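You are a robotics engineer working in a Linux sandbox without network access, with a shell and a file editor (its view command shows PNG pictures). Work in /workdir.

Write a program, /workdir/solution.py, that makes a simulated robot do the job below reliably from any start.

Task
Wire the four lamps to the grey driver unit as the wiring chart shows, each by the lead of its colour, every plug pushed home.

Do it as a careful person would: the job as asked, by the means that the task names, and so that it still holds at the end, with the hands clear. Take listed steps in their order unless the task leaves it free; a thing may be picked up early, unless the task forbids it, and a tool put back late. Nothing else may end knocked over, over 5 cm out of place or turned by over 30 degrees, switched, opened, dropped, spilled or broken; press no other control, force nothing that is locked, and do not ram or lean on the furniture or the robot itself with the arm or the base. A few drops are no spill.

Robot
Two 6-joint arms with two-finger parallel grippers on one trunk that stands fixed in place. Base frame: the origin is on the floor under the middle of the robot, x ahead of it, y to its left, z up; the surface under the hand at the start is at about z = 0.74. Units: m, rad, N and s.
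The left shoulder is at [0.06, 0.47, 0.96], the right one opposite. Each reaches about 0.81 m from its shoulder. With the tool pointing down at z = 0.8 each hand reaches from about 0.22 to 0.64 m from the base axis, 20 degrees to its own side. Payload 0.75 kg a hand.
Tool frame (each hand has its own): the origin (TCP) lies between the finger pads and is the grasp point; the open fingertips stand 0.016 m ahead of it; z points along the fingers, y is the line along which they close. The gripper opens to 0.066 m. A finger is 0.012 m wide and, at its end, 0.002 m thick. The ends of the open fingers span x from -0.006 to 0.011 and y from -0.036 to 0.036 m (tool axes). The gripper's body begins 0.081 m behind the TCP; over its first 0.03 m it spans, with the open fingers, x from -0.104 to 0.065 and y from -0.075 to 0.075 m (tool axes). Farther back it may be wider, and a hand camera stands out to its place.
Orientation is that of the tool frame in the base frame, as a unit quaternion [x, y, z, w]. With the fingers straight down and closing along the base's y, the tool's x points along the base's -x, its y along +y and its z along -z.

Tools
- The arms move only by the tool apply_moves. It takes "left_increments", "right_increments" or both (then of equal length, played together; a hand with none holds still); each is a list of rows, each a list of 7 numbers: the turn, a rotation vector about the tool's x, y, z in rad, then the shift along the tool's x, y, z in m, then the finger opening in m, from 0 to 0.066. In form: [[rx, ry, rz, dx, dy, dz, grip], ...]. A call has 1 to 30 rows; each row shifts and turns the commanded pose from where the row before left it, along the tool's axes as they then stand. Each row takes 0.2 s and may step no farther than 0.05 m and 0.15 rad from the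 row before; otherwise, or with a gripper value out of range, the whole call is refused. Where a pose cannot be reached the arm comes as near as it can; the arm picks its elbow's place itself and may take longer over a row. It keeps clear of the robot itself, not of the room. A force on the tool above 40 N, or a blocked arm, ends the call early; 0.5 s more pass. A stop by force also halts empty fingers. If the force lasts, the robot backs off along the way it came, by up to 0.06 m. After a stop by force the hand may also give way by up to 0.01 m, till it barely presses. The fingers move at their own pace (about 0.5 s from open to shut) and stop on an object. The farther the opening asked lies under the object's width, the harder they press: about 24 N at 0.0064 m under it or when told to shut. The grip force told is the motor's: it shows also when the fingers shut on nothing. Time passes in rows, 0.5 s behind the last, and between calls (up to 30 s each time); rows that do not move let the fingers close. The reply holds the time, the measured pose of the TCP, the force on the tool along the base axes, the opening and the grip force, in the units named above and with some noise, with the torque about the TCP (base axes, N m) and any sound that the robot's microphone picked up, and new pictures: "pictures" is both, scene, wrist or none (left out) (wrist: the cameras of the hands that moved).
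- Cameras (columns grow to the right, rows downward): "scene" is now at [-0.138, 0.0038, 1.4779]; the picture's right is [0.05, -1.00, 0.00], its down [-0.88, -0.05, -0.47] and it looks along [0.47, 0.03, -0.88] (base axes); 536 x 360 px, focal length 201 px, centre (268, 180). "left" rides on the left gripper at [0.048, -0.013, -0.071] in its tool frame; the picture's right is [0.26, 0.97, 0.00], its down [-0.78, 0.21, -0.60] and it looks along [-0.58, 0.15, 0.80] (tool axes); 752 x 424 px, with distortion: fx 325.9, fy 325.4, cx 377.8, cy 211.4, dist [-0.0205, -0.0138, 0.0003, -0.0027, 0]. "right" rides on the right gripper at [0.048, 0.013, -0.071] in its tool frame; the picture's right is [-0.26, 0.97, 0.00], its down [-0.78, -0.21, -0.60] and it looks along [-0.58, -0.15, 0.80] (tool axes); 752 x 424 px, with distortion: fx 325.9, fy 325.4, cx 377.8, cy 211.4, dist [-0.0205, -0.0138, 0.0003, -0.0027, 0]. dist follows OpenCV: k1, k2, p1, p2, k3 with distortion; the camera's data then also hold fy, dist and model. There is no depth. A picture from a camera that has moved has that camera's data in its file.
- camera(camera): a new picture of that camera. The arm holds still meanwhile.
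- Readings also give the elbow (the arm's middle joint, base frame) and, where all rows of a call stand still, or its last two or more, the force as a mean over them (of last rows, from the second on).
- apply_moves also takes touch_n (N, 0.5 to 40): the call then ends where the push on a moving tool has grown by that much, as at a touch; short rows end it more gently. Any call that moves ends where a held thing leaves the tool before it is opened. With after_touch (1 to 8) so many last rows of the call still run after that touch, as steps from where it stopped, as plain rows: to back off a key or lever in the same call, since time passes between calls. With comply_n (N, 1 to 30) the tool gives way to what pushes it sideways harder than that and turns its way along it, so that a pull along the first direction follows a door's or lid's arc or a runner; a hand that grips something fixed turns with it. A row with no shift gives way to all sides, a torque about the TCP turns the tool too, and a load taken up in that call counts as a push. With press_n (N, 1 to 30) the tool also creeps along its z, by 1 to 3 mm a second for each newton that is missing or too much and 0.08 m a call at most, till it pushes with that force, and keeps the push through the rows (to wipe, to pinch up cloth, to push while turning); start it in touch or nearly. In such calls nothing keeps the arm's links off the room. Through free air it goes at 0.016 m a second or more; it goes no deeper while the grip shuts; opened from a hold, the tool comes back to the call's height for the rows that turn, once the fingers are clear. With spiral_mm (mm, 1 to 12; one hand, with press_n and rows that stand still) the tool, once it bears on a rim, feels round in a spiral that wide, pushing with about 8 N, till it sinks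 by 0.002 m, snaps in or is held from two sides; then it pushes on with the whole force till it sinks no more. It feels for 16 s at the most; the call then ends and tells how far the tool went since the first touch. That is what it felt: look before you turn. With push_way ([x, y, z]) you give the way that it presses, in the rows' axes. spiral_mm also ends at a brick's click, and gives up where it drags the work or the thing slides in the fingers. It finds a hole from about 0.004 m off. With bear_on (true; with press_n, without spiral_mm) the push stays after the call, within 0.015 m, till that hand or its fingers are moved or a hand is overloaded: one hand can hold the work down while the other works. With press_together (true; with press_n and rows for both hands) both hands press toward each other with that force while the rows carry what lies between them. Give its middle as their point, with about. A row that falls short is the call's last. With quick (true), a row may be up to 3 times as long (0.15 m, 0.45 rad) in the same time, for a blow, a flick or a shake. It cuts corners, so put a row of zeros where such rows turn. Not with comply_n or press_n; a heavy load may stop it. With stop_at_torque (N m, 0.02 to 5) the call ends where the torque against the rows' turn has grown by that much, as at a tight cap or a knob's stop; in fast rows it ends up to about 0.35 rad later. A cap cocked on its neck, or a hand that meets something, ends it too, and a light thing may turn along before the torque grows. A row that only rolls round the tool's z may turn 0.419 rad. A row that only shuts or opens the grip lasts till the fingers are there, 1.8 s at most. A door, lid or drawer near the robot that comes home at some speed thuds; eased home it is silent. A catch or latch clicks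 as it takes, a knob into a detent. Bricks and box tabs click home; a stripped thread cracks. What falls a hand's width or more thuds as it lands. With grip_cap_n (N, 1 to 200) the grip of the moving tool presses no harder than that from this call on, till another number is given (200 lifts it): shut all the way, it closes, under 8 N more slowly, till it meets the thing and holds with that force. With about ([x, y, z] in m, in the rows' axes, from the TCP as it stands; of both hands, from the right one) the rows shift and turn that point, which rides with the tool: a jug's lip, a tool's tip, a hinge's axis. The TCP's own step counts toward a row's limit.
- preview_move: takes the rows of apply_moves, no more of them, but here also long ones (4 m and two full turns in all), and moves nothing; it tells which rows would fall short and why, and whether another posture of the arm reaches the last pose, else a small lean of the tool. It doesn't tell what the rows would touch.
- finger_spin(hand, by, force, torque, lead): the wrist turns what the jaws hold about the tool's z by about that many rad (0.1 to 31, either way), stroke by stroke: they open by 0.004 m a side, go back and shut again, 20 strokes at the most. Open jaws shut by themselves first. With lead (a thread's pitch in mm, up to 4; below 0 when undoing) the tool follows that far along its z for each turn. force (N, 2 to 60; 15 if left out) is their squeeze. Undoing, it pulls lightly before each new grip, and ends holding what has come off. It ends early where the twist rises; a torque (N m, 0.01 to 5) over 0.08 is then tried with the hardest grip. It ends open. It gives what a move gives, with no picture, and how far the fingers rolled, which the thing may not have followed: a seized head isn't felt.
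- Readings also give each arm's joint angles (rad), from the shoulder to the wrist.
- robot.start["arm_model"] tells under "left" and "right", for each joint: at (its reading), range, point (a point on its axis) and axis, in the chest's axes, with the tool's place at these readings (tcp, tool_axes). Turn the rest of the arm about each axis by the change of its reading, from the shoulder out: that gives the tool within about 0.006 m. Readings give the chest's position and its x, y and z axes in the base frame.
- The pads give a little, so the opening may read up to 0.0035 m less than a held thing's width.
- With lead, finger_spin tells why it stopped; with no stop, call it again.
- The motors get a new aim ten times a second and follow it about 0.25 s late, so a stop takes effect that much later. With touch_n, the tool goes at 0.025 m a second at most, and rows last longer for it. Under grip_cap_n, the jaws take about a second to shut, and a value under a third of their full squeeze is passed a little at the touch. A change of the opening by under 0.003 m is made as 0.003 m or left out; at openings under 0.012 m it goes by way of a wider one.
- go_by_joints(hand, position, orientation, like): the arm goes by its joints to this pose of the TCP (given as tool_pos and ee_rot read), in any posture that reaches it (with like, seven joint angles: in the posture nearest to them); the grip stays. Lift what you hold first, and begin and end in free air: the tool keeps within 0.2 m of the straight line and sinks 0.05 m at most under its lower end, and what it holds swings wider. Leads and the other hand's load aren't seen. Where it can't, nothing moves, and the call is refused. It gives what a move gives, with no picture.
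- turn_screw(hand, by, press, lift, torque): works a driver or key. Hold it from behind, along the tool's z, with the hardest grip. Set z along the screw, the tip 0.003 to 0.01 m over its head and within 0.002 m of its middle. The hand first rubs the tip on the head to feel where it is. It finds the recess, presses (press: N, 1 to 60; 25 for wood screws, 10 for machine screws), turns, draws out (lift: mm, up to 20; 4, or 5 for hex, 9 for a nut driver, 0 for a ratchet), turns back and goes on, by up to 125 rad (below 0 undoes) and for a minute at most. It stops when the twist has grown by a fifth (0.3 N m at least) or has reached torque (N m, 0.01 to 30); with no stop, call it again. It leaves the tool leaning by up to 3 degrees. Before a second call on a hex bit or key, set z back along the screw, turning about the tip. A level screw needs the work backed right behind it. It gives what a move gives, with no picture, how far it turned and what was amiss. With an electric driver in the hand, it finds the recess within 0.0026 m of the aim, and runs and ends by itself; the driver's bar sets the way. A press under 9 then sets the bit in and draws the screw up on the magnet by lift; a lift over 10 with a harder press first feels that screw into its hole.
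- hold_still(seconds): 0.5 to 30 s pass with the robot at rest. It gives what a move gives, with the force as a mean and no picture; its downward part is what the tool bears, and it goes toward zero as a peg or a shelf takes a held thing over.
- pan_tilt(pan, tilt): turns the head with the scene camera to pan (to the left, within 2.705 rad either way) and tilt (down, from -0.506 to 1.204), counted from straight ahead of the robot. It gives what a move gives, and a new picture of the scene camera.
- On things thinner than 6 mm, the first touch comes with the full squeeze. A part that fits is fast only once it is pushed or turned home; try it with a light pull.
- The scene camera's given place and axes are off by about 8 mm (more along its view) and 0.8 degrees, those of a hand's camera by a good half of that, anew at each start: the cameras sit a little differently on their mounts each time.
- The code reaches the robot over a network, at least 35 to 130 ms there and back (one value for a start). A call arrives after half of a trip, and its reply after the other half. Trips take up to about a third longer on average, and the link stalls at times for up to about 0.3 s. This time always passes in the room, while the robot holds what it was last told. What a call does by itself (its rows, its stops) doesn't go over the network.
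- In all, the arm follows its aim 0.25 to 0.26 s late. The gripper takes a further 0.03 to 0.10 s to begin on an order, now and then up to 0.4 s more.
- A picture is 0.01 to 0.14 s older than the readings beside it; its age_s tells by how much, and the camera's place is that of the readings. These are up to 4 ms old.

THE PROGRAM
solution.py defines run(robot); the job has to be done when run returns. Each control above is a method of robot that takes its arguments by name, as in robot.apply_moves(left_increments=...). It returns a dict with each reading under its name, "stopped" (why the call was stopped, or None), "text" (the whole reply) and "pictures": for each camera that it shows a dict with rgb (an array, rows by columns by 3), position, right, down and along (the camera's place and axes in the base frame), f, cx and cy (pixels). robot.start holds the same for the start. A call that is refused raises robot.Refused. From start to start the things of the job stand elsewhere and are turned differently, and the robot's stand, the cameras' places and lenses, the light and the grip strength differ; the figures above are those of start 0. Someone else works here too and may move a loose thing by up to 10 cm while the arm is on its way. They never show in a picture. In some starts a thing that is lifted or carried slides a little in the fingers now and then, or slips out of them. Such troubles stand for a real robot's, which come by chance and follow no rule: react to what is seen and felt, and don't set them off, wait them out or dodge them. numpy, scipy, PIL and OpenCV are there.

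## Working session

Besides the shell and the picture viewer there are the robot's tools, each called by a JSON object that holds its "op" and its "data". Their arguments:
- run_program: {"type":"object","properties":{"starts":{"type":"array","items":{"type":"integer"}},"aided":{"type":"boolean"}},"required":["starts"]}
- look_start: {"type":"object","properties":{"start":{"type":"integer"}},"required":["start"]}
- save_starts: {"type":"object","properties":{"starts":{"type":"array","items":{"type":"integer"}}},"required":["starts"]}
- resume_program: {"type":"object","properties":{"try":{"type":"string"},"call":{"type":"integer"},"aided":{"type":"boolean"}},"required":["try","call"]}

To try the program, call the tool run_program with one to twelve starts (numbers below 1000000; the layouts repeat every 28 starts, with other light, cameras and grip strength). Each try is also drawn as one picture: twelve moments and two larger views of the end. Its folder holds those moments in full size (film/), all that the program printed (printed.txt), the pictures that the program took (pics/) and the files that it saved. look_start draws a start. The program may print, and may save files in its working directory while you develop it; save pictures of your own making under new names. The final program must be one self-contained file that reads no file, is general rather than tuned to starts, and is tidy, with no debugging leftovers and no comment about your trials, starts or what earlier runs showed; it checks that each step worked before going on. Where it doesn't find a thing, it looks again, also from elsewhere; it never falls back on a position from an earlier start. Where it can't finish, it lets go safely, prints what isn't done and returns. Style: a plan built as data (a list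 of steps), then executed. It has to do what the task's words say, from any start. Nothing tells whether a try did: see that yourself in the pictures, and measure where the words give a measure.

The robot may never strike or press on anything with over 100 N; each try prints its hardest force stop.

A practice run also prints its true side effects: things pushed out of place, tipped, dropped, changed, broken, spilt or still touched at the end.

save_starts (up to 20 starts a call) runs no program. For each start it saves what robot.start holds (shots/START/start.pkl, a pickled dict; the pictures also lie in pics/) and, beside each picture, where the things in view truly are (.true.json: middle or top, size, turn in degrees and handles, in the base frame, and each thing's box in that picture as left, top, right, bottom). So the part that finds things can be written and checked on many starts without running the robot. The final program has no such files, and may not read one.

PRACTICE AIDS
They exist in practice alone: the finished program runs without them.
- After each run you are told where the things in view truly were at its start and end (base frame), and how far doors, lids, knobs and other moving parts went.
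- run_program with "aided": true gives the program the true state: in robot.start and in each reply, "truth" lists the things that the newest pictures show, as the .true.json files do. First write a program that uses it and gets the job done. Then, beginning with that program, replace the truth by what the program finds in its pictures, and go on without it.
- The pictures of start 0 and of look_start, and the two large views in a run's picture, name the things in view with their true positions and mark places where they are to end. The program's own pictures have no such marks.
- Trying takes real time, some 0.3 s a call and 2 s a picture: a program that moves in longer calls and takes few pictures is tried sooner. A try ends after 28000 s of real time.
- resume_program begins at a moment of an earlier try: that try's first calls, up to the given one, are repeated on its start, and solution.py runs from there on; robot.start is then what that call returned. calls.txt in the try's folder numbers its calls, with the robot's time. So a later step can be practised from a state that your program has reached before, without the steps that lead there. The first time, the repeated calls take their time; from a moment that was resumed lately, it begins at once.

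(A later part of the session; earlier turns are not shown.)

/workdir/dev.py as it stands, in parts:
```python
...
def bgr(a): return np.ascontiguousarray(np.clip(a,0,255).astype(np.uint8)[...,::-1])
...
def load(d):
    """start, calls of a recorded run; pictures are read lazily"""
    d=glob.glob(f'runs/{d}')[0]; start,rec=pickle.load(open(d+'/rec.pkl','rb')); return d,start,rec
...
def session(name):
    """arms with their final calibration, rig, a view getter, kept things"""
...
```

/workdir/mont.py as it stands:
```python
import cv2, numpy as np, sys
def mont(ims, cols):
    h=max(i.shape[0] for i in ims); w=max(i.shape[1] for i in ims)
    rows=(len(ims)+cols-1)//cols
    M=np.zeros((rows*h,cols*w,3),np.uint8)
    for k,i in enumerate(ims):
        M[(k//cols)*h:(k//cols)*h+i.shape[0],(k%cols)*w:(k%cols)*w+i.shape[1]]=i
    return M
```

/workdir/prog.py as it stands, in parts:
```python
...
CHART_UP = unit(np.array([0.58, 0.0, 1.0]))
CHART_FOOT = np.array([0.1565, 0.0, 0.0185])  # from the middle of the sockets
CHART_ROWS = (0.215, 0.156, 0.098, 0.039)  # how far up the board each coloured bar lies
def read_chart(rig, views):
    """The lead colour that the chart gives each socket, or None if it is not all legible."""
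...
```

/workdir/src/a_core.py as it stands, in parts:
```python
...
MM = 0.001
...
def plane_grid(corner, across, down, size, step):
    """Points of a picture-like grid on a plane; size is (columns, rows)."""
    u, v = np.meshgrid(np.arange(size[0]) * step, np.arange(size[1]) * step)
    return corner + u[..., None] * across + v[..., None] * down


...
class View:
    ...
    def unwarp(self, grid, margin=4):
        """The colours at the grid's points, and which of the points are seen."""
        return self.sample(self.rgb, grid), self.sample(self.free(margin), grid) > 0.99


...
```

```bash
cd /workdir && cat src/e_choose.py
```

```text
# ------------------------------------------------------ choosing the next move

def block(low, high, step=16):
    """Points that fill a box; corners and step in millimetres."""
    return MM * np.array(list(itertools.product(
        *[np.linspace(a, b, int(np.ceil((b - a) / step)) + 1) for a, b in zip(low, high)])))


# The hand in the tool frame: finger rail, camera, motor and wrist; and one finger, from tip to root.
HAND = np.concatenate([block((-22, -78, -98), (22, 78, -73)), block((45, -25, -93), (67, 25, -72)),
                       block((-118, -30, -140), (-65, 30, -92)), block((-40, -40, -230), (40, 40, -130), 40)])
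WEDGE = np.concatenate([(1 - share) * FINGER[:4] + share * block((-27, 0, -50), (27, 22, -50), 60)[[2, 3, 0, 1]]
                        for share in np.linspace(0, 1, 12)])
PINCH = MM * np.array([2.0, 0.0, 10.5])  # where the pads meet the axis of a plug lying on the table
HOVER = 0.035  # above a grasp
CARRY = 0.075  # the tool's height above the table with a plug on its way
SET_ASIDE = 3.5  # the cost of a move that only brings a plug to a better place
STAND_EDGE, STAND_TOP = 0.185, 0.835  # the robot's own stand, which borders the table


def finger_points(p, R, opening):
    one = WEDGE + EY * opening / 2
    return p + np.r_[one, one * [1, -1, 1]] @ R.T


def seat(rig, socket, colour, spin=0.0, pitch=0.0):
    """A plug pushed home in a socket, spun about its pin and pitched by so many degrees."""
    axes = rig.axes @ turn(EY * np.radians(pitch)) @ turn(EX * np.radians(spin))
    return Plug(colour, rig.socket(socket) - (PIN_TIP - PIN_LENGTH) * axes[:, 0], axes)


def strain(arm, p, R):
    """A cost for a pose that stretches the arm, which blurs its sense of force."""
    return (max(0.0, np.linalg.norm(arm.stretch(p, R)) - 0.52) / 0.06) ** 2


class Room:
    """What the hands have to keep clear of, as boxes in the rig's frame."""

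    def __init__(self, rig, seated, reach=REACH - 0.014):
        self.rig, self.reach = rig, reach
        boxes = [((0, -0.08, 0), (0.12, 0.08, 0.035))]
        boxes += [((0, y - 0.03, 0), (0.08, y + 0.03, 0.055)) for name, y in SOCKETS.items() if name.isdigit()]
        boxes += [((-0.013, -0.235, 0), (0, 0.235, 0.003 - SOCKET_HEIGHT))]
        boxes += [((-0.04, SOCKETS[name] - PLUG_HALF, 0), (0, SOCKETS[name] + PLUG_HALF, PLUG_HALF)) for name in seated]
        self.low, self.high = np.array(boxes).transpose(1, 0, 2)
        self.low[:, 2] = -1.0
        self.low[len(boxes) - len(seated):, 2] = -PLUG_HALF

    def clearance(self, points):
        local = ((points - self.rig.middle) @ self.rig.axes)[:, None]
        stand = np.maximum(points[:, 0] - STAND_EDGE, points[:, 2] - STAND_TOP)
        return min(np.maximum(self.low - local, local - self.high).max(2).min(), stand.min())

    def allows(self, arm, p, R, opening):
        """Whether the hand can take this pose."""
        if np.linalg.norm(arm.stretch(p, R)) > self.reach:
            return False
        body = p + HAND @ R.T
        return (self.clearance(finger_points(p, R, opening)) > 0.002 and self.clearance(body) > 0.008
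                and body[:, 2].min() > self.rig.table + 0.015 and arm.posture(p, R) is not None)

    def delivers(self, arm, held, socket, goal):
        """Whether the hand can bring a held plug to its goal, in a socket or on the table."""
        p, R = held.tool_pose(goal)
        before = p + (0.025 * (EZ - self.rig.inward) if socket else 0.04 * EZ)
        return self.allows(arm, p, R, 0.022) and self.allows(arm, before, R, 0.014)

    def seating(self, arm, held, socket):
        """The easiest way for this hand to put the held plug in the socket, or None."""
        options = []
        for spin, pitch in itertools.product((0, 12, -12, 24, -24, 33, -33), (0, 3, -3, 6, -6)):
            goal = seat(self.rig, socket, held.colour, spin, pitch)
            options.append(((spin / 22) ** 2 + (pitch / 3) ** 2 + strain(arm, *held.tool_pose(goal)), goal))
        options.sort(key=lambda option: option[0])
        return next((goal for _, goal in options if self.delivers(arm, held, socket, goal)), None)


@dataclass(eq=False)
class Grasp:
    """A way to take a lying plug; angles in degrees, along from the plug's middle toward its pin."""
    arm: Arm
    plug: Plug
    tilt: float
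    roll: float
    twist: float
    along: float
    opening: float
    cost: float

    def pose(self, table):
        """The tool's pose with the fingertips on the table."""
        R = attitude(self.plug.heading + self.twist, self.tilt, self.roll)
        p = self.plug.points(self.along * EX) - R @ PINCH
        return p + EZ * (table - finger_points(p, R, self.opening)[:, 2].min()), R

    def hover(self, table):
        """The pose from which the camera shows the plug just before it is taken."""
        p, R = self.pose(table)
        return p + HOVER * EZ - 0.02 * np.cross(R[:, 1], EZ), R

    def held(self, p, R):
        """The plug in the tool frame once the pads have squared it."""
        upright = attitude(0, self.tilt, 0).T
        return Plug(self.plug.colour, (self.plug.middle - p) @ R * [1, 0, 1], upright)


@dataclass(eq=False)
class Move:
    """One plug's way to a socket or, with no socket, to a better place on the table."""
    grasp: Grasp
    goal: Plug
    socket: str
    cost: float
    held: Plug  # in the tool frame

    @property
    def arm(self):
        return self.grasp.arm


class Chooser:
    """Finds the most promising move for the plugs as they lie."""

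    def __init__(self, arms, rig, wiring, seated, table_map, setbacks):
        self.arms, self.rig, self.wiring, self.seated = arms, rig, wiring, seated
        self.map, self.setbacks, self.room = table_map, setbacks, Room(rig, seated)

    def best(self, plugs):
        grasps = sorted((grasp for plug in plugs for grasp in self.grasps(plug)), key=lambda grasp: grasp.cost)
        seats, places, best = {plug: self.seats(plug) for plug in plugs}, {}, None
        for grasp in grasps:
            if best and grasp.cost >= best.cost:
                break
            arm, (p, R) = grasp.arm, grasp.pose(self.rig.table)
            held, effort = grasp.held(p, R), grasp.cost + 0.5 * strain(arm, p, R)
            goals = [(cost + strain(arm, *held.tool_pose(goal)), socket, goal) for cost, socket, goal in seats[grasp.plug]
                     if grasp.tilt >= 20 and grasp.along > -0.012]
            if not best or effort + SET_ASIDE < best.cost:
                if grasp.plug not in places:
                    places[grasp.plug] = self.places(grasp.plug)
                goals += places[grasp.plug]
            goals = sorted((goal for goal in goals if not best or effort + goal[0] < best.cost), key=lambda goal: goal[0])
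            if goals and all(self.room.allows(arm, *pose, grasp.opening)
                             for pose in ((p, R), grasp.hover(self.rig.table), (p + 0.06 * EZ, R))):
                best = next((Move(grasp, goal, socket, effort + cost, held) for cost, socket, goal in goals
                             if self.room.delivers(arm, held, socket, goal)), best)
        return best

    def seats(self, plug):
        """The free sockets for a plug, as (cost, socket, goal)."""
        pair = sorted((name for name in self.wiring if self.wiring[name] == plug.colour), key=SOCKETS.get)
        free = [name for name in pair if name not in self.seated]
        untwisted = pair[int(plug.axes[1, 0] > 0)]
        return [(0.6 * (name != untwisted and len(free) > 1) + (spin / 22) ** 2, name,
                 seat(self.rig, name, plug.colour, spin)) for name in free for spin in (0, 12, -12, 24, -24)]

    def places(self, plug):
        """Clear places on the table from which a plug can go straight to a socket."""
        taken = np.max(list(self.map.shares.values()), 0) > 0.5
        room = cv2.distanceTransform((~taken).astype(np.uint8), cv2.DIST_L2, 3) * self.map.STEP
        anchors = [self.rig.socket(name) for name in self.seated if self.wiring[name] == plug.colour]
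        typical = Plug(plug.colour, PINCH, attitude(0, 30).T)
        able = [arm for arm in self.arms
                if any(self.room.delivers(arm, typical, socket, goal) for _, socket, goal in self.seats(plug))]
        options = []
        for x, y, heading in itertools.product((0.29, 0.33, 0.37, 0.41), np.arange(-0.24, 0.25, 0.03), range(-90, 91, 30)):
            goal = Plug(plug.colour, np.array([x, self.rig.middle[1] + y, self.rig.table + PLUG_HALF]),
                        turn(EZ * np.radians(heading)))
            way = np.linalg.norm(goal.middle - plug.middle)
            tail = goal.points(BOOT[-1])
            if way < 0.04 or any(np.linalg.norm(tail - anchor) > 0.34 for anchor in anchors):
                continue
            if all(np.linalg.norm(arm.stretch(*typical.tool_pose(goal))) > REACH - 0.036 for arm in able):
                continue
            gap = self.map.read(room, goal.points(np.linspace(-0.02, 0.025, 7)[:, None] * EX)[None]).min()
            swing = np.arccos(np.clip(goal.axes[:, 0] @ plug.axes[:, 0], -1, 1))
            options.append((SET_ASIDE + 50 * max(0.0, 0.03 - gap) + 3 * way + 0.4 * swing, None, goal))
        return options

    def grasps(self, plug):
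        """The ways to take a plug, each with a cost for its awkwardness and for leads in the fingers' way."""
        ahead, left = np.meshgrid(np.arange(-40, 31.0), np.arange(-30, 31.0))
        grid = plug.points(MM * np.stack([ahead, left, 0 * left], -1))
        shares = {name: self.map.read(share, grid) for name, share in self.map.shares.items()}
        own = shares.pop(plug.colour) * (np.abs(left) > 12)
        foreign = np.max(list(shares.values()), 0)
        across = (foreign * (np.abs(left) < 7) * (np.abs(ahead) < 25)).sum() / 60
        base = 1.5 * min(across, 1) + 2 * abs(plug.middle[1] - self.rig.middle[1]) + 4 * max(0.0, 0.8 - plug.match)
        earlier = [grasp for grasp in self.setbacks if grasp.plug.colour == plug.colour]
        for twist, along, opening in itertools.product((0, 15, -15), (0, -5, -9, -19), (27, 21)):
            cos, sin = np.cos(np.radians(twist)), np.sin(np.radians(twist))
            x, y = np.abs((ahead - along) * cos + left * sin), np.abs(left * cos - (ahead - along) * sin)
            swept = np.clip((13 - x) / 6, 0, 1) * np.clip((opening / 2 + 7 - y) / 5, 0, 1)
            clutter = min((np.maximum(own, foreign) * swept).sum() / 60, 2)
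            cost = base + 2.5 * clutter + abs(twist) / 30 + abs(along) / 18 + 0.4 * (opening < 25) * (1 + abs(twist) / 5)
            for arm, tilt, roll in itertools.product(self.arms, (30, 20, 10, 0), (0, 12, -12, 24, -24)):
                grasp = Grasp(arm, plug, tilt, roll, twist, along * MM, opening * MM,
                              cost + (30 - tilt) / 40 + (roll / 16) ** 2)
                grasp.cost += sum(self.likeness(grasp, other) for other in earlier)
                yield grasp

    @staticmethod
    def likeness(grasp, other):
        """The cost of repeating a grasp that came to nothing."""
        if np.linalg.norm(grasp.plug.middle - other.plug.middle) > 0.02:
            return 0.2
        return 0.6 + 0.6 * (abs(grasp.along - other.along) < 0.006) + 0.3 * (grasp.twist == other.twist)
```

```bash
cd /workdir && cat src/f_job.py src/z_rec.py; cat b.sh; ls; ls runs | tail -30
```

```text
# ---------------------------------------------------------------- the work

# Poses for the left hand, mirrored for the right one; angles in degrees.
PARKED = (0.30, 0.40, 1.0, 0, 0)  # x, y, z, yaw, tilt
FIRST_LOOKS = ((0.37, 0.05, 0.96, 0, 35), (0.36, 0.13, 0.93, 0, 35), (0.34, 0.0, 0.93, -15, 35))
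SURVEY = ((0.33, 0.12, 1.03, -15, -25), (0.33, 0.30, 0.98, 15, -35))
CLOSE_SURVEY = ((0.33, 0.02, 0.95, 0, -15), (0.36, 0.14, 0.95, 0, 0), (0.29, 0.20, 0.95, 0, -35),
                (0.36, 0.32, 0.95, 0, -15))
# yaw, tilt, roll, distance from the labels, how far under the camera's axis, place along the row
LABEL_LOOKS = ((0, 35, 0, 0.27, 24, 0.08), (-35, 28, 0, 0.22, 0, 0.02), (-45, 30, 0, 0.17, 5, 0.14),
               (-10, 30, -22, 0.15, 0, 0.02), (0, 30, 0, 0.14, 0, 0.16), (35, 25, 0, 0.19, 0, 0.22),
               (15, 20, -25, 0.2, 8, 0.12), (-15, 25, 20, 0.2, 0, 0.18), (0, 0, 0, 0.2, 0, 0.14),
               (-60, 35, -10, 0.24, 20, 0.05), (0, 35, 0, 0.25, -12, 0.1), (0, 42, -10, 0.27, 24, 0.06))
# How far a plug may lie from where it is expected: shifts along and turns about its own axes.
LYING = np.array([0.004, 0.004, 0.002, 0.08, 0.08, 0.15])
IN_HAND = np.array([0.003, 0.0006, 0.002, 0.04, 0.12, 0.05])
IN_SOCKET = np.array([0.004, 0.0008, 0.0008, 0.15, 0.03, 0.03])
MOST_MOVES = 30


def mirrored(arm, x, y, z, yaw, tilt):
    return np.array([x, arm.side * y, z]), attitude(arm.side * yaw, tilt)


class Job:
    """The state of the work, and the steps that the plans are made of."""

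    def __init__(self, robot):
        self.arms = [Arm(robot, name) for name in SIDES]
        self.rig = self.wiring = None
        self.label_views = []
        self.seated = {}  # socket: the plug that is home in it
        self.hanging = {}  # socket: the plug that is in it, but not home
        self.setbacks = []  # grasps that did not end in a socket

    # -- getting ready

    def park(self, arm):
        arm.grip = OPEN
        arm.go(mirrored(arm, *PARKED))

    def make_way(self, arm):
        """Park the other arm, unless it is parked."""
        for other in self.arms:
            if other is not arm and np.linalg.norm(other.pose[0] - mirrored(other, *PARKED)[0]) > 0.05:
                self.park(other)

    def learn_arm(self, arm):
        """Find the rig, and from its labels how far this arm and its camera are off their readings."""
        self.make_way(arm)
        for pose in FIRST_LOOKS:
            arm.go(mirrored(arm, *pose))
            view = arm.look()
            rough = spot_labels(view)
            if rough:
                break
        else:
            raise Failed("the driver and the lamps are not to be seen")
        views = [view]
        self.rig = calibrate(self.rig or rough, self.arms, self.label_views + views)
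        for yaw, tilt, roll, distance, below, place in LABEL_LOOKS:
            y = np.clip(arm.side * place - 0.6 * self.rig.middle[1], -0.18, 0.18)
            p, R = viewpoint(arm, self.rig.middle + y * self.rig.leftward + LABEL_RISE * EZ,
                             attitude(arm.side * yaw, tilt, arm.side * roll), distance, below)
            if p[0] > 0.285 and p[2] > self.rig.table + 0.05 and Room(self.rig, {}).allows(arm, p, R, OPEN):
                arm.go((p, R))
                views.append(arm.look())
                self.rig.mark_labels(views[-1], 0.012)
                self.rig = calibrate(self.rig, self.arms, self.label_views + views)
        for view in views:
            self.rig.mark_labels(view, 0.003)
        if sum(len(view.marks) for view in views) < 15:
            raise Failed(f"the {arm.name} camera shows too few labels")
        self.label_views += views
        self.rig = calibrate(self.rig, self.arms, self.label_views)
        arm.table_colour = table_colour(views, self.rig)
        dbg("CAL", arm.name, len(views), sum(len(view.marks) for view in views), self.rig.numbers, np.degrees(arm.errors[:9]), arm.errors[9:])
        keep("cal", (self.rig.numbers, {a.name: (a.errors, a.table_colour) for a in self.arms}))

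    def read_wiring(self):
        views = list(self.label_views)
        for arm in self.arms * 2:
            self.wiring = read_chart(self.rig, views)
            if self.wiring:
                dbg("WIRING", self.wiring)
                return
            self.make_way(arm)
            for place in (-0.1, 0.0, 0.1):
                p, R = viewpoint(arm, self.rig.middle + CHART_FOOT + 0.12 * CHART_UP + place * self.rig.leftward,
                                 attitude(0, 45), 0.38 + len(views) * MM, 15)
                if arm.posture(p, R) is not None:
                    arm.go((p, R))
                    views.append(arm.look())
        raise Failed("the wiring chart cannot be read")

    # -- finding the plugs

    def survey(self, poses):
        views = []
        for arm in sorted(self.arms, key=lambda arm: abs(arm.pose[0][1])):
            self.make_way(arm)
            arm.grip = OPEN
            for pose in poses:
                if arm.posture(*mirrored(arm, *pose)) is not None:
                    arm.go(mirrored(arm, *pose))
                    views.append(arm.look())
        return views

    def table_map(self, views):
        shapes = [plug.points(np.r_[BODY, BOOT] * [1, 1.3, 1.3]) for plug in self.seated.values()]
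        return TableMap(views, np.array([0.53, 0.46, self.rig.table + PLUG_HALF]), (0.92, 0.36), shapes)

    def loose_plugs(self, table_map, views):
        """The plugs that lie on the table, at most as many of a colour as it has free sockets."""
        plugs = []
        for colour in COLOURS:
            wanted = sum(self.wiring[name] == colour for name in self.wiring if name not in self.seated)
            fits = [fit_plug(guess, views, LYING) for guess in table_map.plugs(colour)[:4 * bool(wanted)]]
            dbg("FITS", colour, wanted, [(np.round(p.middle, 3).tolist(), round(p.heading), round(p.match, 2)) for p in fits])
            plugs += sorted((plug for plug in fits if plug.match > 0.56), key=lambda plug: -plug.match)[:wanted]
        return plugs

    def next_move(self):
        """Look the table over, from more places if need be, and choose what to move."""
        views = []
        for poses in (SURVEY, CLOSE_SURVEY):
            views += self.survey(poses)
            table_map = self.table_map(views)
            plugs = self.loose_plugs(table_map, views)
            move = Chooser(self.arms, self.rig, self.wiring, self.seated, table_map, self.setbacks).best(plugs)
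            show_map(table_map, plugs, move)
            if move:
                return move
        raise Failed("no loose plug is to be found where a hand can take it")

    def second_push(self, socket):
        """The move that takes a hanging plug out of its socket and pushes it in afresh."""
        plug = self.hanging[socket]
        aside = Plug(plug.colour, np.r_[self.rig.socket(socket)[:2] - 0.17 * self.rig.inward[:2],
                                        self.rig.table + PLUG_HALF], self.rig.axes)
        grasp = Grasp(self.nearer_arm(plug.middle), aside, 30, 0, 0, 0.0, 0.027, 0.0)
        return Move(grasp, plug, socket, 0.0, grasp.held(*grasp.pose(self.rig.table)))

    def nearer_arm(self, point):
        return max(self.arms, key=lambda arm: arm.side * point[1])

    # -- taking a plug

    def look_at_plug(self, move):
        grasp, arm = move.grasp, move.arm
        p, R = grasp.hover(self.rig.table)
        arm.grip = 0.042
        arm.go((arm.within_reach(p + 0.07 * EZ, R), R), (p, R))
        plug = fit_plug(grasp.plug, [arm.look()], LYING * [1, 1, 0.4, 1, 1, 0.7])
        dbg("HOVER", plug.match, (plug.middle - grasp.plug.middle) / MM, plug.heading - grasp.plug.heading)
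        keep("hover", plug)
        if plug.match < 0.45:
            raise Failed("the plug is not where it was seen")
        grasp.plug = plug

    def reach_down(self, move):
        grasp, arm = move.grasp, move.arm
        p, R = grasp.pose(self.rig.table)
        arm.grip = grasp.opening
        arm.go((p + 0.028 * EZ, R))
        for _ in range(10):
            height = finger_points(*arm.pose, grasp.opening)[:, 2].min() - self.rig.table
            if height < 0.0 or arm.lag[2] < -0.0095:
                break
            step = p + R @ PINCH - (arm.pose[0] + arm.pose[1] @ PINCH)
            step[2] = -min(0.0025 + 0.45 * height, 0.007) - np.clip(arm.lag[2], 0.0, height / 2)
            arm.shift(step)
            dbg("  down", height, (p + R @ PINCH - (arm.pose[0] + arm.pose[1] @ PINCH)) / MM, arm.lag / MM, arm.force)
        if height > 0.006:
            raise Failed("the fingers do not get down beside the plug")
        if grasp.roll:
            arm.shift(-EZ * abs(R[2, 1]) * (grasp.opening / 2 - PLUG_HALF))
        move.held = grasp.held(*arm.pose)

    def reach_into_row(self, move):
        """Set the fingers round a plug that hangs in its socket."""
        arm = move.arm
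        p, R = move.held.tool_pose(self.seating(move))
        p = p + move.goal.middle - move.held.in_room(p, R).middle
        arm.grip = move.grasp.opening
        arm.go((arm.within_reach(p - 0.1 * R[:, 2], R), R), (p - 0.035 * R[:, 2], R), pace=0.025)
        for back in (0.028, 0.021, 0.014, 0.007, 0.002, 0.0):
            arm.shift(p - back * R[:, 2] - arm.pose[0])

    def grip(self, move):
        arm = move.arm
        arm.set_grip(0.0)
        dbg("GRIP", arm.opening)
        least, most = (0.0105, 0.0135) if move.grasp.along > -0.012 else (0.004, 0.0135)
        if not least < arm.opening < most:
            raise Failed("the fingers do not hold the plug alone")

    def carry(self, move):
        """Lift the plug and bring it over its goal, keeping back from the rig."""
        arm, height = move.arm, self.rig.table + CARRY
        legs = []
        for p, R in (arm.pose, move.held.tool_pose(move.goal)):
            p = p - self.rig.inward * max(0.0, (p - self.rig.middle) @ self.rig.inward + 0.06)
            legs.append((arm.within_reach(np.r_[p[:2], height], R), R))
        arm.go(*legs, pace=0.02)

    def find_in_hand(self, move):
        """Measure how the plug sits in the fingers now."""
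        arm = move.arm
        plug = best_fit(move.held.in_room(*arm.pose), [arm.look()], IN_HAND,
                        [(ahead, 0, up, 0, pitch, 0) for pitch in (0, -0.3, 0.3)
                         for ahead, up in ((0, -0.004), (0, 0.003), (0.005, 0), (-0.005, 0))], held=True)
        dbg("HELD", plug.match, arm.opening, plug.in_tool(*arm.pose).middle / MM, np.degrees(turn_vector(attitude(0, move.grasp.tilt) @ plug.in_tool(*arm.pose).axes)))
        keep("held", plug)
        if arm.opening < 0.003 or plug.match < 0.3:
            raise Failed("the plug is not to be seen in the fingers")
        move.held = plug.in_tool(*arm.pose)

    def lay_down(self, move):
        arm = move.arm
        p, R = move.held.tool_pose(move.goal)
        p = p + EZ * max(0.0, self.rig.table - finger_points(p, R, 0.03)[:, 2].min())
        arm.go((arm.within_reach(p + 0.015 * EZ, R), R), pace=0.02)
        for height in (0.008, 0.004, 0.002):
            arm.shift(EZ * max(p[2] + height - arm.pose[0][2], -0.007))

    # -- plugging it in

    def seating(self, move):
        goal = Room(self.rig, self.seated, REACH - 0.004).seating(move.arm, move.held, move.socket)
        if not goal:
            raise Failed("the plug cannot be brought to its socket as it is held")
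        return goal

    def tip_gap(self, move, point):
        """From the tip of the held plug to a point."""
        return point - move.held.in_room(*move.arm.pose).tip

    def depth(self, move):
        """How deep the pin of the held plug is in its socket."""
        return -self.tip_gap(move, self.rig.socket(move.socket)) @ self.rig.inward

    def plug_in(self, move):
        """Push the plug home, trying round about if the pin meets the face instead of the hole."""
        for left, up in ((0, 0), (0, 0), (0, -1.5), (0, 1.5)):
            self.find_in_hand(move)
            trail = self.set_pin(move, self.rig.socket(move.socket) + MM * (left * self.rig.leftward + up * EZ))
            if self.push_home(move, trail):
                return
            self.draw_back(move)
        raise Failed("the pin does not go into its hole")

    def set_pin(self, move, hole):
        """Set the pin on the hole, moving only ahead and down; returns how the joints trailed on the way."""
        arm, inward = move.arm, self.rig.inward
        move.goal = self.seating(move)
        p, R = move.held.tool_pose(move.goal)
        arm.go((p - 0.036 * inward + 0.012 * EZ, R), pace=0.015)
        arm.shift(self.tip_gap(move, hole - 0.016 * inward + 0.003 * EZ))
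        self.find_in_hand(move)
        dbg("ENTER", (hole - self.rig.socket(move.socket)) / MM, -self.tip_gap(move, hole) / MM, np.degrees(turn_vector(self.rig.axes.T @ move.held.in_room(*arm.pose).axes)), np.linalg.norm(arm.stretch(p, R)))
        trails = []
        for depth, above in ((-12, 1.5), (-9, 0.5), (-6.5, 0), (-4.5, 0), (-2.5, 0), (-0.5, 0), (1.5, 0)):
            arm.shift(self.tip_gap(move, hole + MM * (depth * inward + above * EZ)))
            trails.append(arm.trail)
            dbg("  near", float(depth), -self.tip_gap(move, hole) / MM, (arm.command[0] - arm.read[0]) / MM, arm.force)
        return np.mean(trails[2:5], 0)

    def push_home(self, move, trail):
        """Push along the pin, harder and harder, till the plug snaps in; tells whether it is home."""
        arm, inward = move.arm, self.rig.inward
        p, R = arm.read
        down, radial, seen = _RNG.choice([0.05, 0.2, 0.35]), _RNG.choice([0.1, 0.3, 0.55]), _RNG.choice([0, 1])
        if seen:
            gap = self.tip_gap(move, self.rig.socket(move.socket))
            p = p + gap - (gap @ inward) * inward
        dbg("PARAM", float(down), float(radial), int(seen))
        way = inward + radial * unit(arm.stretch(*arm.pose) * [1, 1, 0])
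        way = way / (way @ inward) - down * EZ
        snaps = arm.heard.count("snap")

        def push(force):
            on_line = arm.chain.solve(p + inward * ((arm.read[0] - p) @ inward), R, arm.q)
            arm.bear(arm.q if on_line is None else on_line, trail, force * way)
            dbg("  push", float(force), -self.tip_gap(move, self.rig.socket(move.socket)) / MM, (arm.command[0] - arm.read[0]) / MM, np.degrees(turn_vector(arm.read[1] @ R.T)), arm.force, arm.opening, arm.heard)

        try:
            for force in range(5, 36, 3):
                push(force)
                missed = force > 15 and self.depth(move) < 0.0018
                if (missed or arm.heard.count("snap") > snaps or self.depth(move) > 0.013
                        or np.linalg.norm(arm.force) > 36.5):
                    break
            push(0)
        except Failed:
            dbg("STOPPED", arm.force)
            if arm.opening < 0.003:
                raise
        if arm.heard.count("snap") > snaps:
            return True
        self.find_in_hand(move)
        dbg("NOSNAP", self.depth(move) / MM)
        return self.depth(move) > PIN_LENGTH - 0.0012

    def draw_back(self, move):
        """Pull the pin straight out, and the hand back from the rig."""
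        arm, inward, R = move.arm, self.rig.inward, move.arm.read[1]
        way = unit(inward + 0.5 * unit(arm.stretch(*arm.pose) * [1, 1, 0]))
        for force in (10, 15, 20, 25):
            if self.depth(move) > 0.0025:
                arm.bear(arm.q, np.zeros(6), -force * way)
                dbg("  pull", float(force), -self.tip_gap(move, self.rig.socket(move.socket)) / MM, arm.force, arm.heard)
        arm.play(arm.rows_to(arm.read[0] + self.tip_gap(move, self.rig.socket(move.socket) - 0.035 * inward), R, 0.01))

    def let_go(self, move):
        arm = move.arm
        arm.set_grip(0.024)
        p, R = arm.pose
        arm.shift(arm.within_reach(p - 0.05 * R[:, 2], R) - p, pace=0.012)

    def rise(self, move):
        arm = move.arm
        p, R = arm.pose
        arm.shift(arm.within_reach(p + EZ * max(0.0, self.rig.table + 0.13 - p[2]), R) - p)

    def review(self, socket):
        """Look whether a plug is home in the socket, hangs in it or is missing."""
        home = seat(self.rig, socket, self.wiring[socket])
        for arm in sorted(self.arms, key=lambda arm: abs(arm.pose[0][1])):
            p, R = viewpoint(arm, home.middle, attitude(-25 * arm.side, 10), 0.18)
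            if arm.posture(p, R) is not None:
                break
        self.make_way(arm)
        arm.grip = OPEN
        arm.go((p, R))
        plug = best_fit(home, [arm.look()], IN_SOCKET,
                        [(-out, 0, 0, spin, 0, 0) for out in (0.0, 0.006) for spin in (0.0, 0.4, -0.4)])
        dbg("SEAT", socket, plug.match, (plug.middle - home.middle) / MM, np.degrees(turn_vector(self.rig.axes.T @ plug.axes)))
        keep("seat", plug)
        self.seated.pop(socket, None)
        self.hanging.pop(socket, None)
        if plug.match > 0.45:
            (self.seated if (home.middle - plug.middle) @ self.rig.inward < 0.002 else self.hanging)[socket] = plug

    # -- the whole

    def steps_for(self, move):
        if move.socket in self.hanging:
            return [self.reach_into_row, self.grip, self.draw_back, self.plug_in, self.let_go]
        take = [self.look_at_plug, self.reach_down, self.grip, self.carry]
        return take + ([self.plug_in, self.let_go] if move.socket else [self.lay_down, self.let_go, self.rise])

    def recover(self, move):
        """After a step that failed: lay the plug back if it is in the air, and take the hand up."""
        arm = move.arm
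        steps = [self.rise] if arm.grip else [self.let_go, self.rise]
        if not arm.grip and arm.opening > 0.003 and arm.pose[0][2] > self.rig.table + 0.035:
            move.goal = move.grasp.plug
            steps = [self.carry, self.lay_down] + steps
            if move.socket and np.linalg.norm(self.tip_gap(move, self.rig.socket(move.socket))) < 0.025:
                steps = [self.draw_back] + steps
        for step in steps:
            with contextlib.suppress(Failed):
                step(move)

    def make(self, move):
        """Carry out one move and see what came of it."""
        arm = move.arm
        g = move.grasp; dbg("MOVE", g.plug.colour, g.plug.middle, round(g.plug.heading), g.arm.name, "tilt", g.tilt, "roll", g.roll, "twist", g.twist, "along", g.along, "open", g.opening, "->", move.socket, move.goal.middle, np.degrees(turn_vector(move.goal.axes)).round(), "cost", g.cost, move.cost)
        self.make_way(arm)
        arm.heard, touched = "", []
        try:
            for step in self.steps_for(move):
                if step in (self.plug_in, self.reach_into_row):
                    touched = [move.socket]
                step(move)
        except Failed as trouble:
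            dbg("FAILED", trouble)
            self.recover(move)
        dbg("HEARD", arm.heard)
        for socket in sorted({*touched, *(self.seated if "pop" in arm.heard else ())}, key=SOCKETS.get):
            self.review(socket)
        if move.socket not in self.seated:
            self.setbacks.append(move.grasp)

    def wire(self):
        for _ in range(MOST_MOVES):
            if len(self.seated) == len(SOCKETS):
                for socket in SOCKETS:
                    self.review(socket)
            if len(self.seated) == len(SOCKETS):
                return
            self.make(self.second_push(min(self.hanging)) if self.hanging else self.next_move())
        raise Failed("too many moves came to nothing")


def run(robot):
    job = Job(robot)
    left, right = job.arms
    plan = [("find the rig with the left hand", job.learn_arm, left),
            ("find the rig with the right hand", job.learn_arm, right),
            ("read the wiring chart", job.read_wiring),
            ("wire the lamps", job.wire)]
    for name, step, *arguments in plan:
        try:
            step(*arguments)
        except (Failed, robot.Refused) as trouble:
            print(f"Could not {name}: {trouble}. Sockets without a plug pushed home:", *sorted(set(SOCKETS) - set(job.seated)))
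            break
    for arm in job.arms:
        with contextlib.suppress(Failed, robot.Refused):
            job.park(arm)


# ---- development recorder (not part of the final program)
import pickle as _pickle, traceback as _tb, time as _time
_OUT = open("out.txt", "w")
_RNG = np.random.default_rng(); _REC = []; _KEPT = []; _T0 = _time.time(); _MOST_CALLS = 700; _MOST_TIME = 3000
def dbg(*a):
    print(f"[{len(_REC)}]", *[np.round(x, 3) if isinstance(x, float) else np.round(x, 4 if np.abs(x).max() < 1 else 1) if isinstance(x, np.ndarray) else x for x in a], file=_OUT, flush=True)
def keep(tag, x):
    _KEPT.append((len(_REC), tag, (x.colour, x.middle, x.axes, x.match) if isinstance(x, Plug) else x))
def show_map(m, plugs, move):
    im = np.ascontiguousarray(np.clip(m.colours * 175, 0, 255).astype(np.uint8)[..., ::-1])
    P = lambda p: tuple(np.round((m.corner - p)[1::-1] / m.STEP).astype(int).tolist())
    for p in plugs: cv2.circle(im, P(p.tip), 2, (255, 0, 255), -1)
    if move: cv2.arrowedLine(im, P(move.grasp.plug.middle), P(move.goal.middle), (255, 255, 255), 1, tipLength=0.05)
    cv2.putText(im, str(len(_REC)), (4, 16), 0, 0.6, (255, 255, 255), 1)
    cv2.imwrite(f"map{len(_REC):04d}.png", im)
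class _Recorder:
    def __init__(s, robot):
        s._r = robot; s.start = robot.start; s.Refused = robot.Refused
    def __getattr__(s, name):
        def call(**kw):
            if len(_REC) > _MOST_CALLS or _time.time() - _T0 > _MOST_TIME: raise RuntimeError("development guard")
            r = getattr(s._r, name)(**kw)
            slim = dict(r); slim["pictures"] = {c: {k: v for k, v in p.items() if k != "rgb"} for c, p in (r.get("pictures") or {}).items()}
            _REC.append((name, kw, slim))
            return r
        return call
_run = run
def run(robot):
    np.set_printoptions(suppress=True, linewidth=250)
    t0 = _time.time(); c0 = _time.process_time()
    try:
        _run(_Recorder(robot))
    except Exception:
        dbg(_tb.format_exc()); print(_tb.format_exc()[-200:])
    dbg("calls", len(_REC), "real", round(_time.time() - t0), "cpu", round(_time.process_time() - c0), "clock", _REC[-1][2]["clock"])
    _pickle.dump((robot.start, _REC), open("rec.pkl", "wb")); _pickle.dump(_KEPT, open("kept.pkl", "wb"))
#!/bin/sh
cat src/[a-z]_*.py > solution.py; python -m py_compile solution.py && echo built
D.pkl
G.pkl
P.pkl
R.pkl
__pycache__
b.sh
dev.py
exp1.py
exp2.py
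face.pkl
face.py
fing.py
fitarm.py
glyfit.py
kin.py
lay.py
lib0.py
lib1.py
maps.py
mont.py
o.sh
pic.py
pics
prog.py
pushes.py
rect.py
runs
sfm.py
sheet.py
shots
show.py
solution.py
src
src_017
start0
sum.py
t1.py
t10.py
t11.py
t12.py
t13.py
t14.py
t15.py
t16.py
t17.py
t18.py
t19.py
t2.py
t20.py
t21.py
t22.py
t23.py
t3.py
t4.py
t5.py
t6.py
t7.py
t8.py
t9.py
v
009_start0
010_start0
011_start0
013_start9
015_start15
015_start21
015_start24
016_start0
017_start0
017_start21
018_start28
018_start29
018_start30
018_start31
018_start32
018_start33
018_start34
018_start35
019_start36
019_start37
019_start38
019_start39
019_start40
019_start41
019_start42
019_start43
019_start44
019_start45
019_start46
019_start47
```

```bash
cd /workdir && cat dev.py sum.py show.py pic.py maps.py pushes.py
```

```text
import pickle,numpy as np,cv2,glob,sys,types
from mont import mont
np.set_printoptions(precision=3,suppress=True,linewidth=170)
src=''.join(open(f).read() for f in sorted(glob.glob('src/[a-y]_*.py')))
open('prog.py','w').write(src)
from prog import *
import prog
prog.dbg=print; prog.keep=prog.show_map=lambda *a:None
def fake(s):
    return types.SimpleNamespace(start=pickle.load(open(f'shots/{s%28}/start.pkl','rb')))
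def oldviews(run,arms):
    out=[]
    for e in pickle.load(open(f'runs/{run}_start0/log.pkl','rb')):
        r=e[4]
        for h in arms:
            if h in (r['pictures'] or {}) and h==e[1]:
                arms[h].take(r); out.append(View(arms[h],r['pictures'][h]))
    return out
E0={'left':np.r_[np.radians([0.37,0.23,0.09,-2.,0.24,-1.48,0.29,0.11,0.04]),-4.71e-3,.75e-3,2.94e-3],'right':np.r_[np.radians([-0.05,-0.05,0.28,1.36,-1.1,1.66,0.47,-0.43,0.03]),1.77e-3,1.07e-3,-3.83e-3]}
def bgr(a): return np.ascontiguousarray(np.clip(a,0,255).astype(np.uint8)[...,::-1])
def flip(a): return np.ascontiguousarray(a[::-1,::-1])
def load(d):
    """start, calls of a recorded run; pictures are read lazily"""
    d=glob.glob(f'runs/{d}')[0]; start,rec=pickle.load(open(d+'/rec.pkl','rb')); return d,start,rec
def reply(d,rec,i):
    r=dict(rec[i][2]); out={}
    for c,p in r['pictures'].items():
        fs=sorted((f for f in glob.glob(f'{d}/pics/*_{c}.png') if not f.split('/')[-1].startswith('000')),key=lambda f:int(f.split('/')[-1].split('_')[0]))
        k=sum(c in x[2]['pictures'] for x in rec[:i]); out[c]=dict(p,rgb=cv2.imread(fs[k])[...,::-1].copy())
    r['pictures']=out; return r
def runviews(name):
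    d,start,rec=load(name); rb=types.SimpleNamespace(start=start); A={h:Arm(rb,h) for h in SIDES}; V={}
    for i,c in enumerate(rec):
        for h in c[2]['pictures']:
            if h in A:
                r=reply(d,rec,i); A[h].take(r); V[i+1]=View(A[h],r['pictures'][h]); V[i+1].truth=r.get('truth',[]); V[i+1].n=i+1
    return A,V
def calibrated(name):
    import os
    A,V=runviews(name); arms=list(A.values()); d=glob.glob(f'runs/{name}')[0]
    if os.path.exists(d+'/cal.pkl'):
        n,E,M=pickle.load(open(d+'/cal.pkl','rb')); rig=Rig(n)
        for h in A: A[h].errors=E[h]
        for k,v in V.items(): v.marks=M[k]; v.place(v.arm.errors)
        return A,V,rig
    txt=open(d+'/out.txt').read().split('\n'); ks=[int(l[1:l.index(']')]) for l in txt if ' cal ' in l or 'first' in l]; rig=None; used=[]
    for k in ks:
        v=V[k]; v.place(v.arm.errors)
        if not any(u.arm is v.arm for u in used): r=spot_labels(v); rig=rig or r
        else: rig.mark_labels(v,0.025 if not v.arm.errors.any() else 0.012)
        used.append(v); rig=calibrate(rig,arms,used)
    for v in used: rig.mark_labels(v,0.003)
    rig=calibrate(rig,arms,list(V.values()))
    pickle.dump((rig.numbers,{h:A[h].errors for h in A},{k:v.marks for k,v in V.items()}),open(d+'/cal.pkl','wb'))
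    return A,V,rig
RUNS=['013*','015_start15','015_start21','015_start24']
def tagged(name,tag):
    return [(int(l[1:l.index(']')]),l) for l in open(glob.glob('runs/'+name)[0]+'/out.txt').read().split('\n') if tag in l]
def crop(plug,v,size=(280,224),half=0.035,gain=1.15,draw=True):
    u=v.project(plug.middle); s=326*half/np.linalg.norm(plug.middle-v.position); k=s/(size[0]/2); o=u+[s,s*size[1]/size[0]]
    im=cv2.warpAffine(bgr(v.rgb*gain),np.array([[-k,0,o[0]],[0,-k,o[1]]]),size,flags=cv2.INTER_CUBIC|cv2.WARP_INVERSE_MAP)
    if draw:
        for p in outline(plug,v)[1]: cv2.circle(im,tuple(np.round((o-p)/k).astype(int)),0,(255,255,255),-1)
        cv2.drawMarker(im,tuple(np.round((o-v.project(plug.tip))/k).astype(int)),(255,0,255),0,7)
    return im
def trace(name,lo,hi):
    d,start,rec=load(name); rb=types.SimpleNamespace(start=start); A={h:Arm(rb,h) for h in SIDES}
    for i,(n,kw,r) in enumerate(rec[:hi]):
        for h,a in A.items():
            rows=kw.get(h+'_increments')
            if not rows: continue
            p,R=a.command
            for row in rows: p=p+R@np.array(row[3:6]); R=R@turn(row[:3])
            a.command=p,R; a.take(r)
            if i+1>=lo: print(i+1,h[0],len(rows),r['clock'],'cmd',(p*1e3).round(1),'lag',((a.command[0]-a.read[0])*1e3).round(1),'rot',np.degrees(turn_vector(R@a.read[1].T)).round(1),'dq',np.degrees(a.chain.solve(p,R,a.q)-a.q).round(1),'F',a.force,a.opening,r['stopped'] or '',[l for l in r['text'].split('\n') if l.startswith('heard') or 'reach' in l] or '')
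            if r['stopped'] or 'out of reach' in r['text']: a.command=a.read
def session(name):
    """arms with their final calibration, rig, a view getter, kept things"""
    d,start,rec=load(name); rb=types.SimpleNamespace(start=start); A={h:Arm(rb,h) for h in SIDES}
    kept=pickle.load(open(d+'/kept.pkl','rb')); n,E=[k for k in kept if k[1]=='cal'][-1][2]
    for h in A: A[h].errors,A[h].table_colour=E[h]
    def view(k):
        r=reply(d,rec,k-1); h=list(r['pictures'])[0]; A[h].take(r); return View(A[h],r['pictures'][h])
    return A,Rig(n),view,[(k,t,Plug(*x) if t!='cal' and isinstance(x,tuple) and len(x)==4 else x) for k,t,x in kept]
import sys,glob,re
for d in sorted(sum((glob.glob('runs/'+a) for a in sys.argv[1:]),[])):
    print('==',d); cur=''
    for l in open(d+'/out.txt'):
        if not l.startswith('['): continue
        w=l.replace('[ ','[').split(); t=w[1]
        if t=='MOVE':
            if cur: print(cur)
            m=re.search(r'(left|right) tilt (\S+) roll (\S+) twist (\S+) along (\S+) open (\S+) -> (\S+) \[.*?\] \[ *(\S+)',l)
            cur=f"{w[0]} {w[2][0]}{m[1][0].upper()} t{m[2]} r{m[3]} w{m[4]} a{float(m[5])*1e3:.0f} >{m[7]} s{float(m[8]):.0f} c{float(w[-1]):.1f}:"; F=None
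        elif t=='ENTER': cur+=' E'; F=None
        elif t=='push':
            if 'snap' in l and F is None: cur+=f' snap@{float(w[2]):.0f}'; F=1
            elif float(w[2])>0: last=(float(w[2]),float(w[3].strip('[')))
            elif F is None: cur+=f' miss@{last[0]:.0f}/{last[1]:.1f}'
        elif t=='STOPPED': cur+=' STOP'
        elif t=='NOSNAP': cur+=f' d{float(w[2]):.1f}'
        elif t=='HELD' and float(w[2])<0.6: cur+=f' held{float(w[2]):.2f}'
        elif t=='SEAT': cur+=f' [{w[2]} {float(w[3]):.2f} {float(w[4].strip("[")):.1f}]'
        elif t=='FAILED': cur+=' FAIL '+l.split('FAILED')[1].strip()[:48]
        elif t=='HEARD' and ('pop' in l or 'thud' in l): cur+=' {'+l.split('HEARD')[1].replace('heard: ',' ').strip()+'}'
        elif t=='calls': print(cur); print(l.strip())
import sys,glob
d=glob.glob('runs/'+sys.argv[1])[0]; lo,hi=int(sys.argv[2]),int(sys.argv[3]); skip=sys.argv[4:] 
for l in open(d+'/out.txt'):
    if l.startswith('[') and lo<=int(l[1:l.index(']')])<=hi and l.split()[1] not in skip: print(l.rstrip()[:200])
# pic.py run:k[,k..] ...  -> v/a.png : the pictures of those calls, turned upright, with kept plug outlines
from dev import *
ims=[]
for a in sys.argv[1:]:
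    name,_,sel=a.partition(':'); A,rig,view,kept=session(name)
    for k in map(int,sel.split(',')):
        v=view(k); im=bgr(v.rgb*1.2)
        for kk,t,x in kept:
            if kk==k and isinstance(x,Plug):
                for p in outline(x,v)[1]: cv2.circle(im,tuple(np.round(p).astype(int).tolist()),0,(255,255,255),-1)
        im=flip(im)[:,96:-96].copy(); cv2.putText(im,f'{name[-2:]} {k}',(3,15),0,0.5,(0,255,255),1); ims.append(im)
cv2.imwrite('v/a.png',mont(ims,3 if len(ims)>4 else 2))
import sys,glob,cv2
from mont import mont
ims=[]
for a in sys.argv[1:]:
    name,_,sel=a.partition(':'); fs=sorted(glob.glob(f'runs/{name}/map*.png'))
    if sel: fs=[fs[int(k)] for k in sel.split(',')]
    ims+=[cv2.imread(f)[:,60:-60] for f in fs]
cv2.imwrite('v/a.png',mont(ims,2 if len(ims)<7 else 3))
import re,sys,glob,numpy as np
np.set_printoptions(precision=1,suppress=True,linewidth=200,floatmode='fixed',sign=' ')
def nums(s): return np.array([float(x) for x in re.findall(r'-?\d+\.?\d*(?:e-?\d+)?',s)])
def attempts(pats):
    out=[]
    for d in sorted(sum((glob.glob('runs/'+a) for a in pats),[])):
        cur=None
        for l in open(d+'/out.txt'):
            if not l.startswith('['): continue
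            w=l.split(); k=int(w[0][1:-1]); n=nums(l[l.index(w[1])+len(w[1]):])
            if w[1]=='MOVE':
                s=l.split('->')[1].split()[0]; arm='l' if ' left ' in l else 'r'; tilt=nums(l.split('tilt')[1])[0]; first=True; heard=0
            if w[1]=='HELD':
                held=n
                if cur is not None and 'after' not in cur and cur['push']: cur['after']=n
            if w[1]=='ENTER': cur=dict(d=d[5:],k=k,s=s,arm=arm,tilt=tilt,held=held,enter=n,near=[],push=[],snap=None,first=first); out.append(cur); first=False
            if w[1]=='near': cur['near'].append(n)
            if w[1]=='push':
                cur['push'].append(n)
                if l.count('snap')>heard: heard=l.count('snap'); cur['snap']=len(cur['push'])-1
            if w[1]=='STOPPED': cur['stop']=1
            if w[1]=='SEAT' and cur is not None: cur.setdefault('after',None)
    return out
if __name__=='__main__':
    for a in attempts(sys.argv[1:]):
        if not a['push'] or not a['first']: continue
        F0=np.mean([n[7:10] for n in a['near'][2:5]],0); P=[p for p in a['push'] if p[0]>0]
        p=P[max(0,min(a['snap']-1,len(P)-1))] if a['snap'] is not None else P[-1]
        t=np.radians(a['tilt']); hx,hz=a['held'][2],a['held'][4]
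        below=(hz-10.5)*np.cos(t)+(hx-2)*np.sin(t)
        print(a['d'][-2:],a['k'],a['s'],a['arm'],'snap' if a['snap'] is not None else 'STOP' if 'stop' in a else 'miss',f"low{below:4.1f} f{p[0]:3.0f}",p[1:4],'F',F0-p[10:13],'pitch %.1f'%(a['after'][6]-a['held'][6]) if a.get('after') is not None else '','%.2f'%a['enter'][-1])
```

```bash
cd /workdir && cat runs/019_start47/out.txt | cut -c1-250; cat > t24.py <<'E'
from dev import *
name=sys.argv[1]
A,rig,view,kept=session(name)
d,start,rec=load(name)
ks=[i+1 for i,c in enumerate(rec) if c[2]['pictures']][:60]
views=[view(k) for k in ks if k<(int(sys.argv[2]) if len(sys.argv)>2 else 999)]
print(len(views),rig.numbers)
ims=[]
for k,v in zip(ks,views):
    mid=rig.middle+CHART_FOOT
    g=plane_grid(mid+0.28*CHART_UP+0.2*rig.leftward,-rig.leftward,-CHART_UP,(420,300),MM)
    c,s=v.unwarp(g)
    if s.mean()>0.25:
        im=bgr(c*s[...,None]*1.1)
        for rise in CHART_ROWS:
            for y in (0.094,-0.179):
                cv2.circle(im,(int((0.2-y)*1000),int((0.28-rise-0.008)*1000)),12,(255,0,255),1)
        cv2.putText(im,str(k),(3,15),0,0.5,(0,255,255),1); ims.append(im)
cv2.imwrite('v/a.png',mont(ims[:12],4))
print(read_chart(rig,views))
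E
python t24.py 019_start47
```

```text
[25] CAL left 12 46 [ 0.4962  0.0823  0.7807 -0.0065] [-0.   0.4 -0.4  1.2  1.6 -3.6 -0.2  0.   0.3] [ 0.0035 -0.0011 -0.0009]
[50] CAL right 12 34 [0.5008 0.0868 0.7828 0.0059] [-0.2 -0.4  0.1  0.9  0.4  1.7  0.5 -0.2  0.1] [-0.0003 -0.0007  0.0018]
[68] calls 68 real 401 cpu 66 clock 187.0
30 [0.501 0.087 0.783 0.006]
None
```

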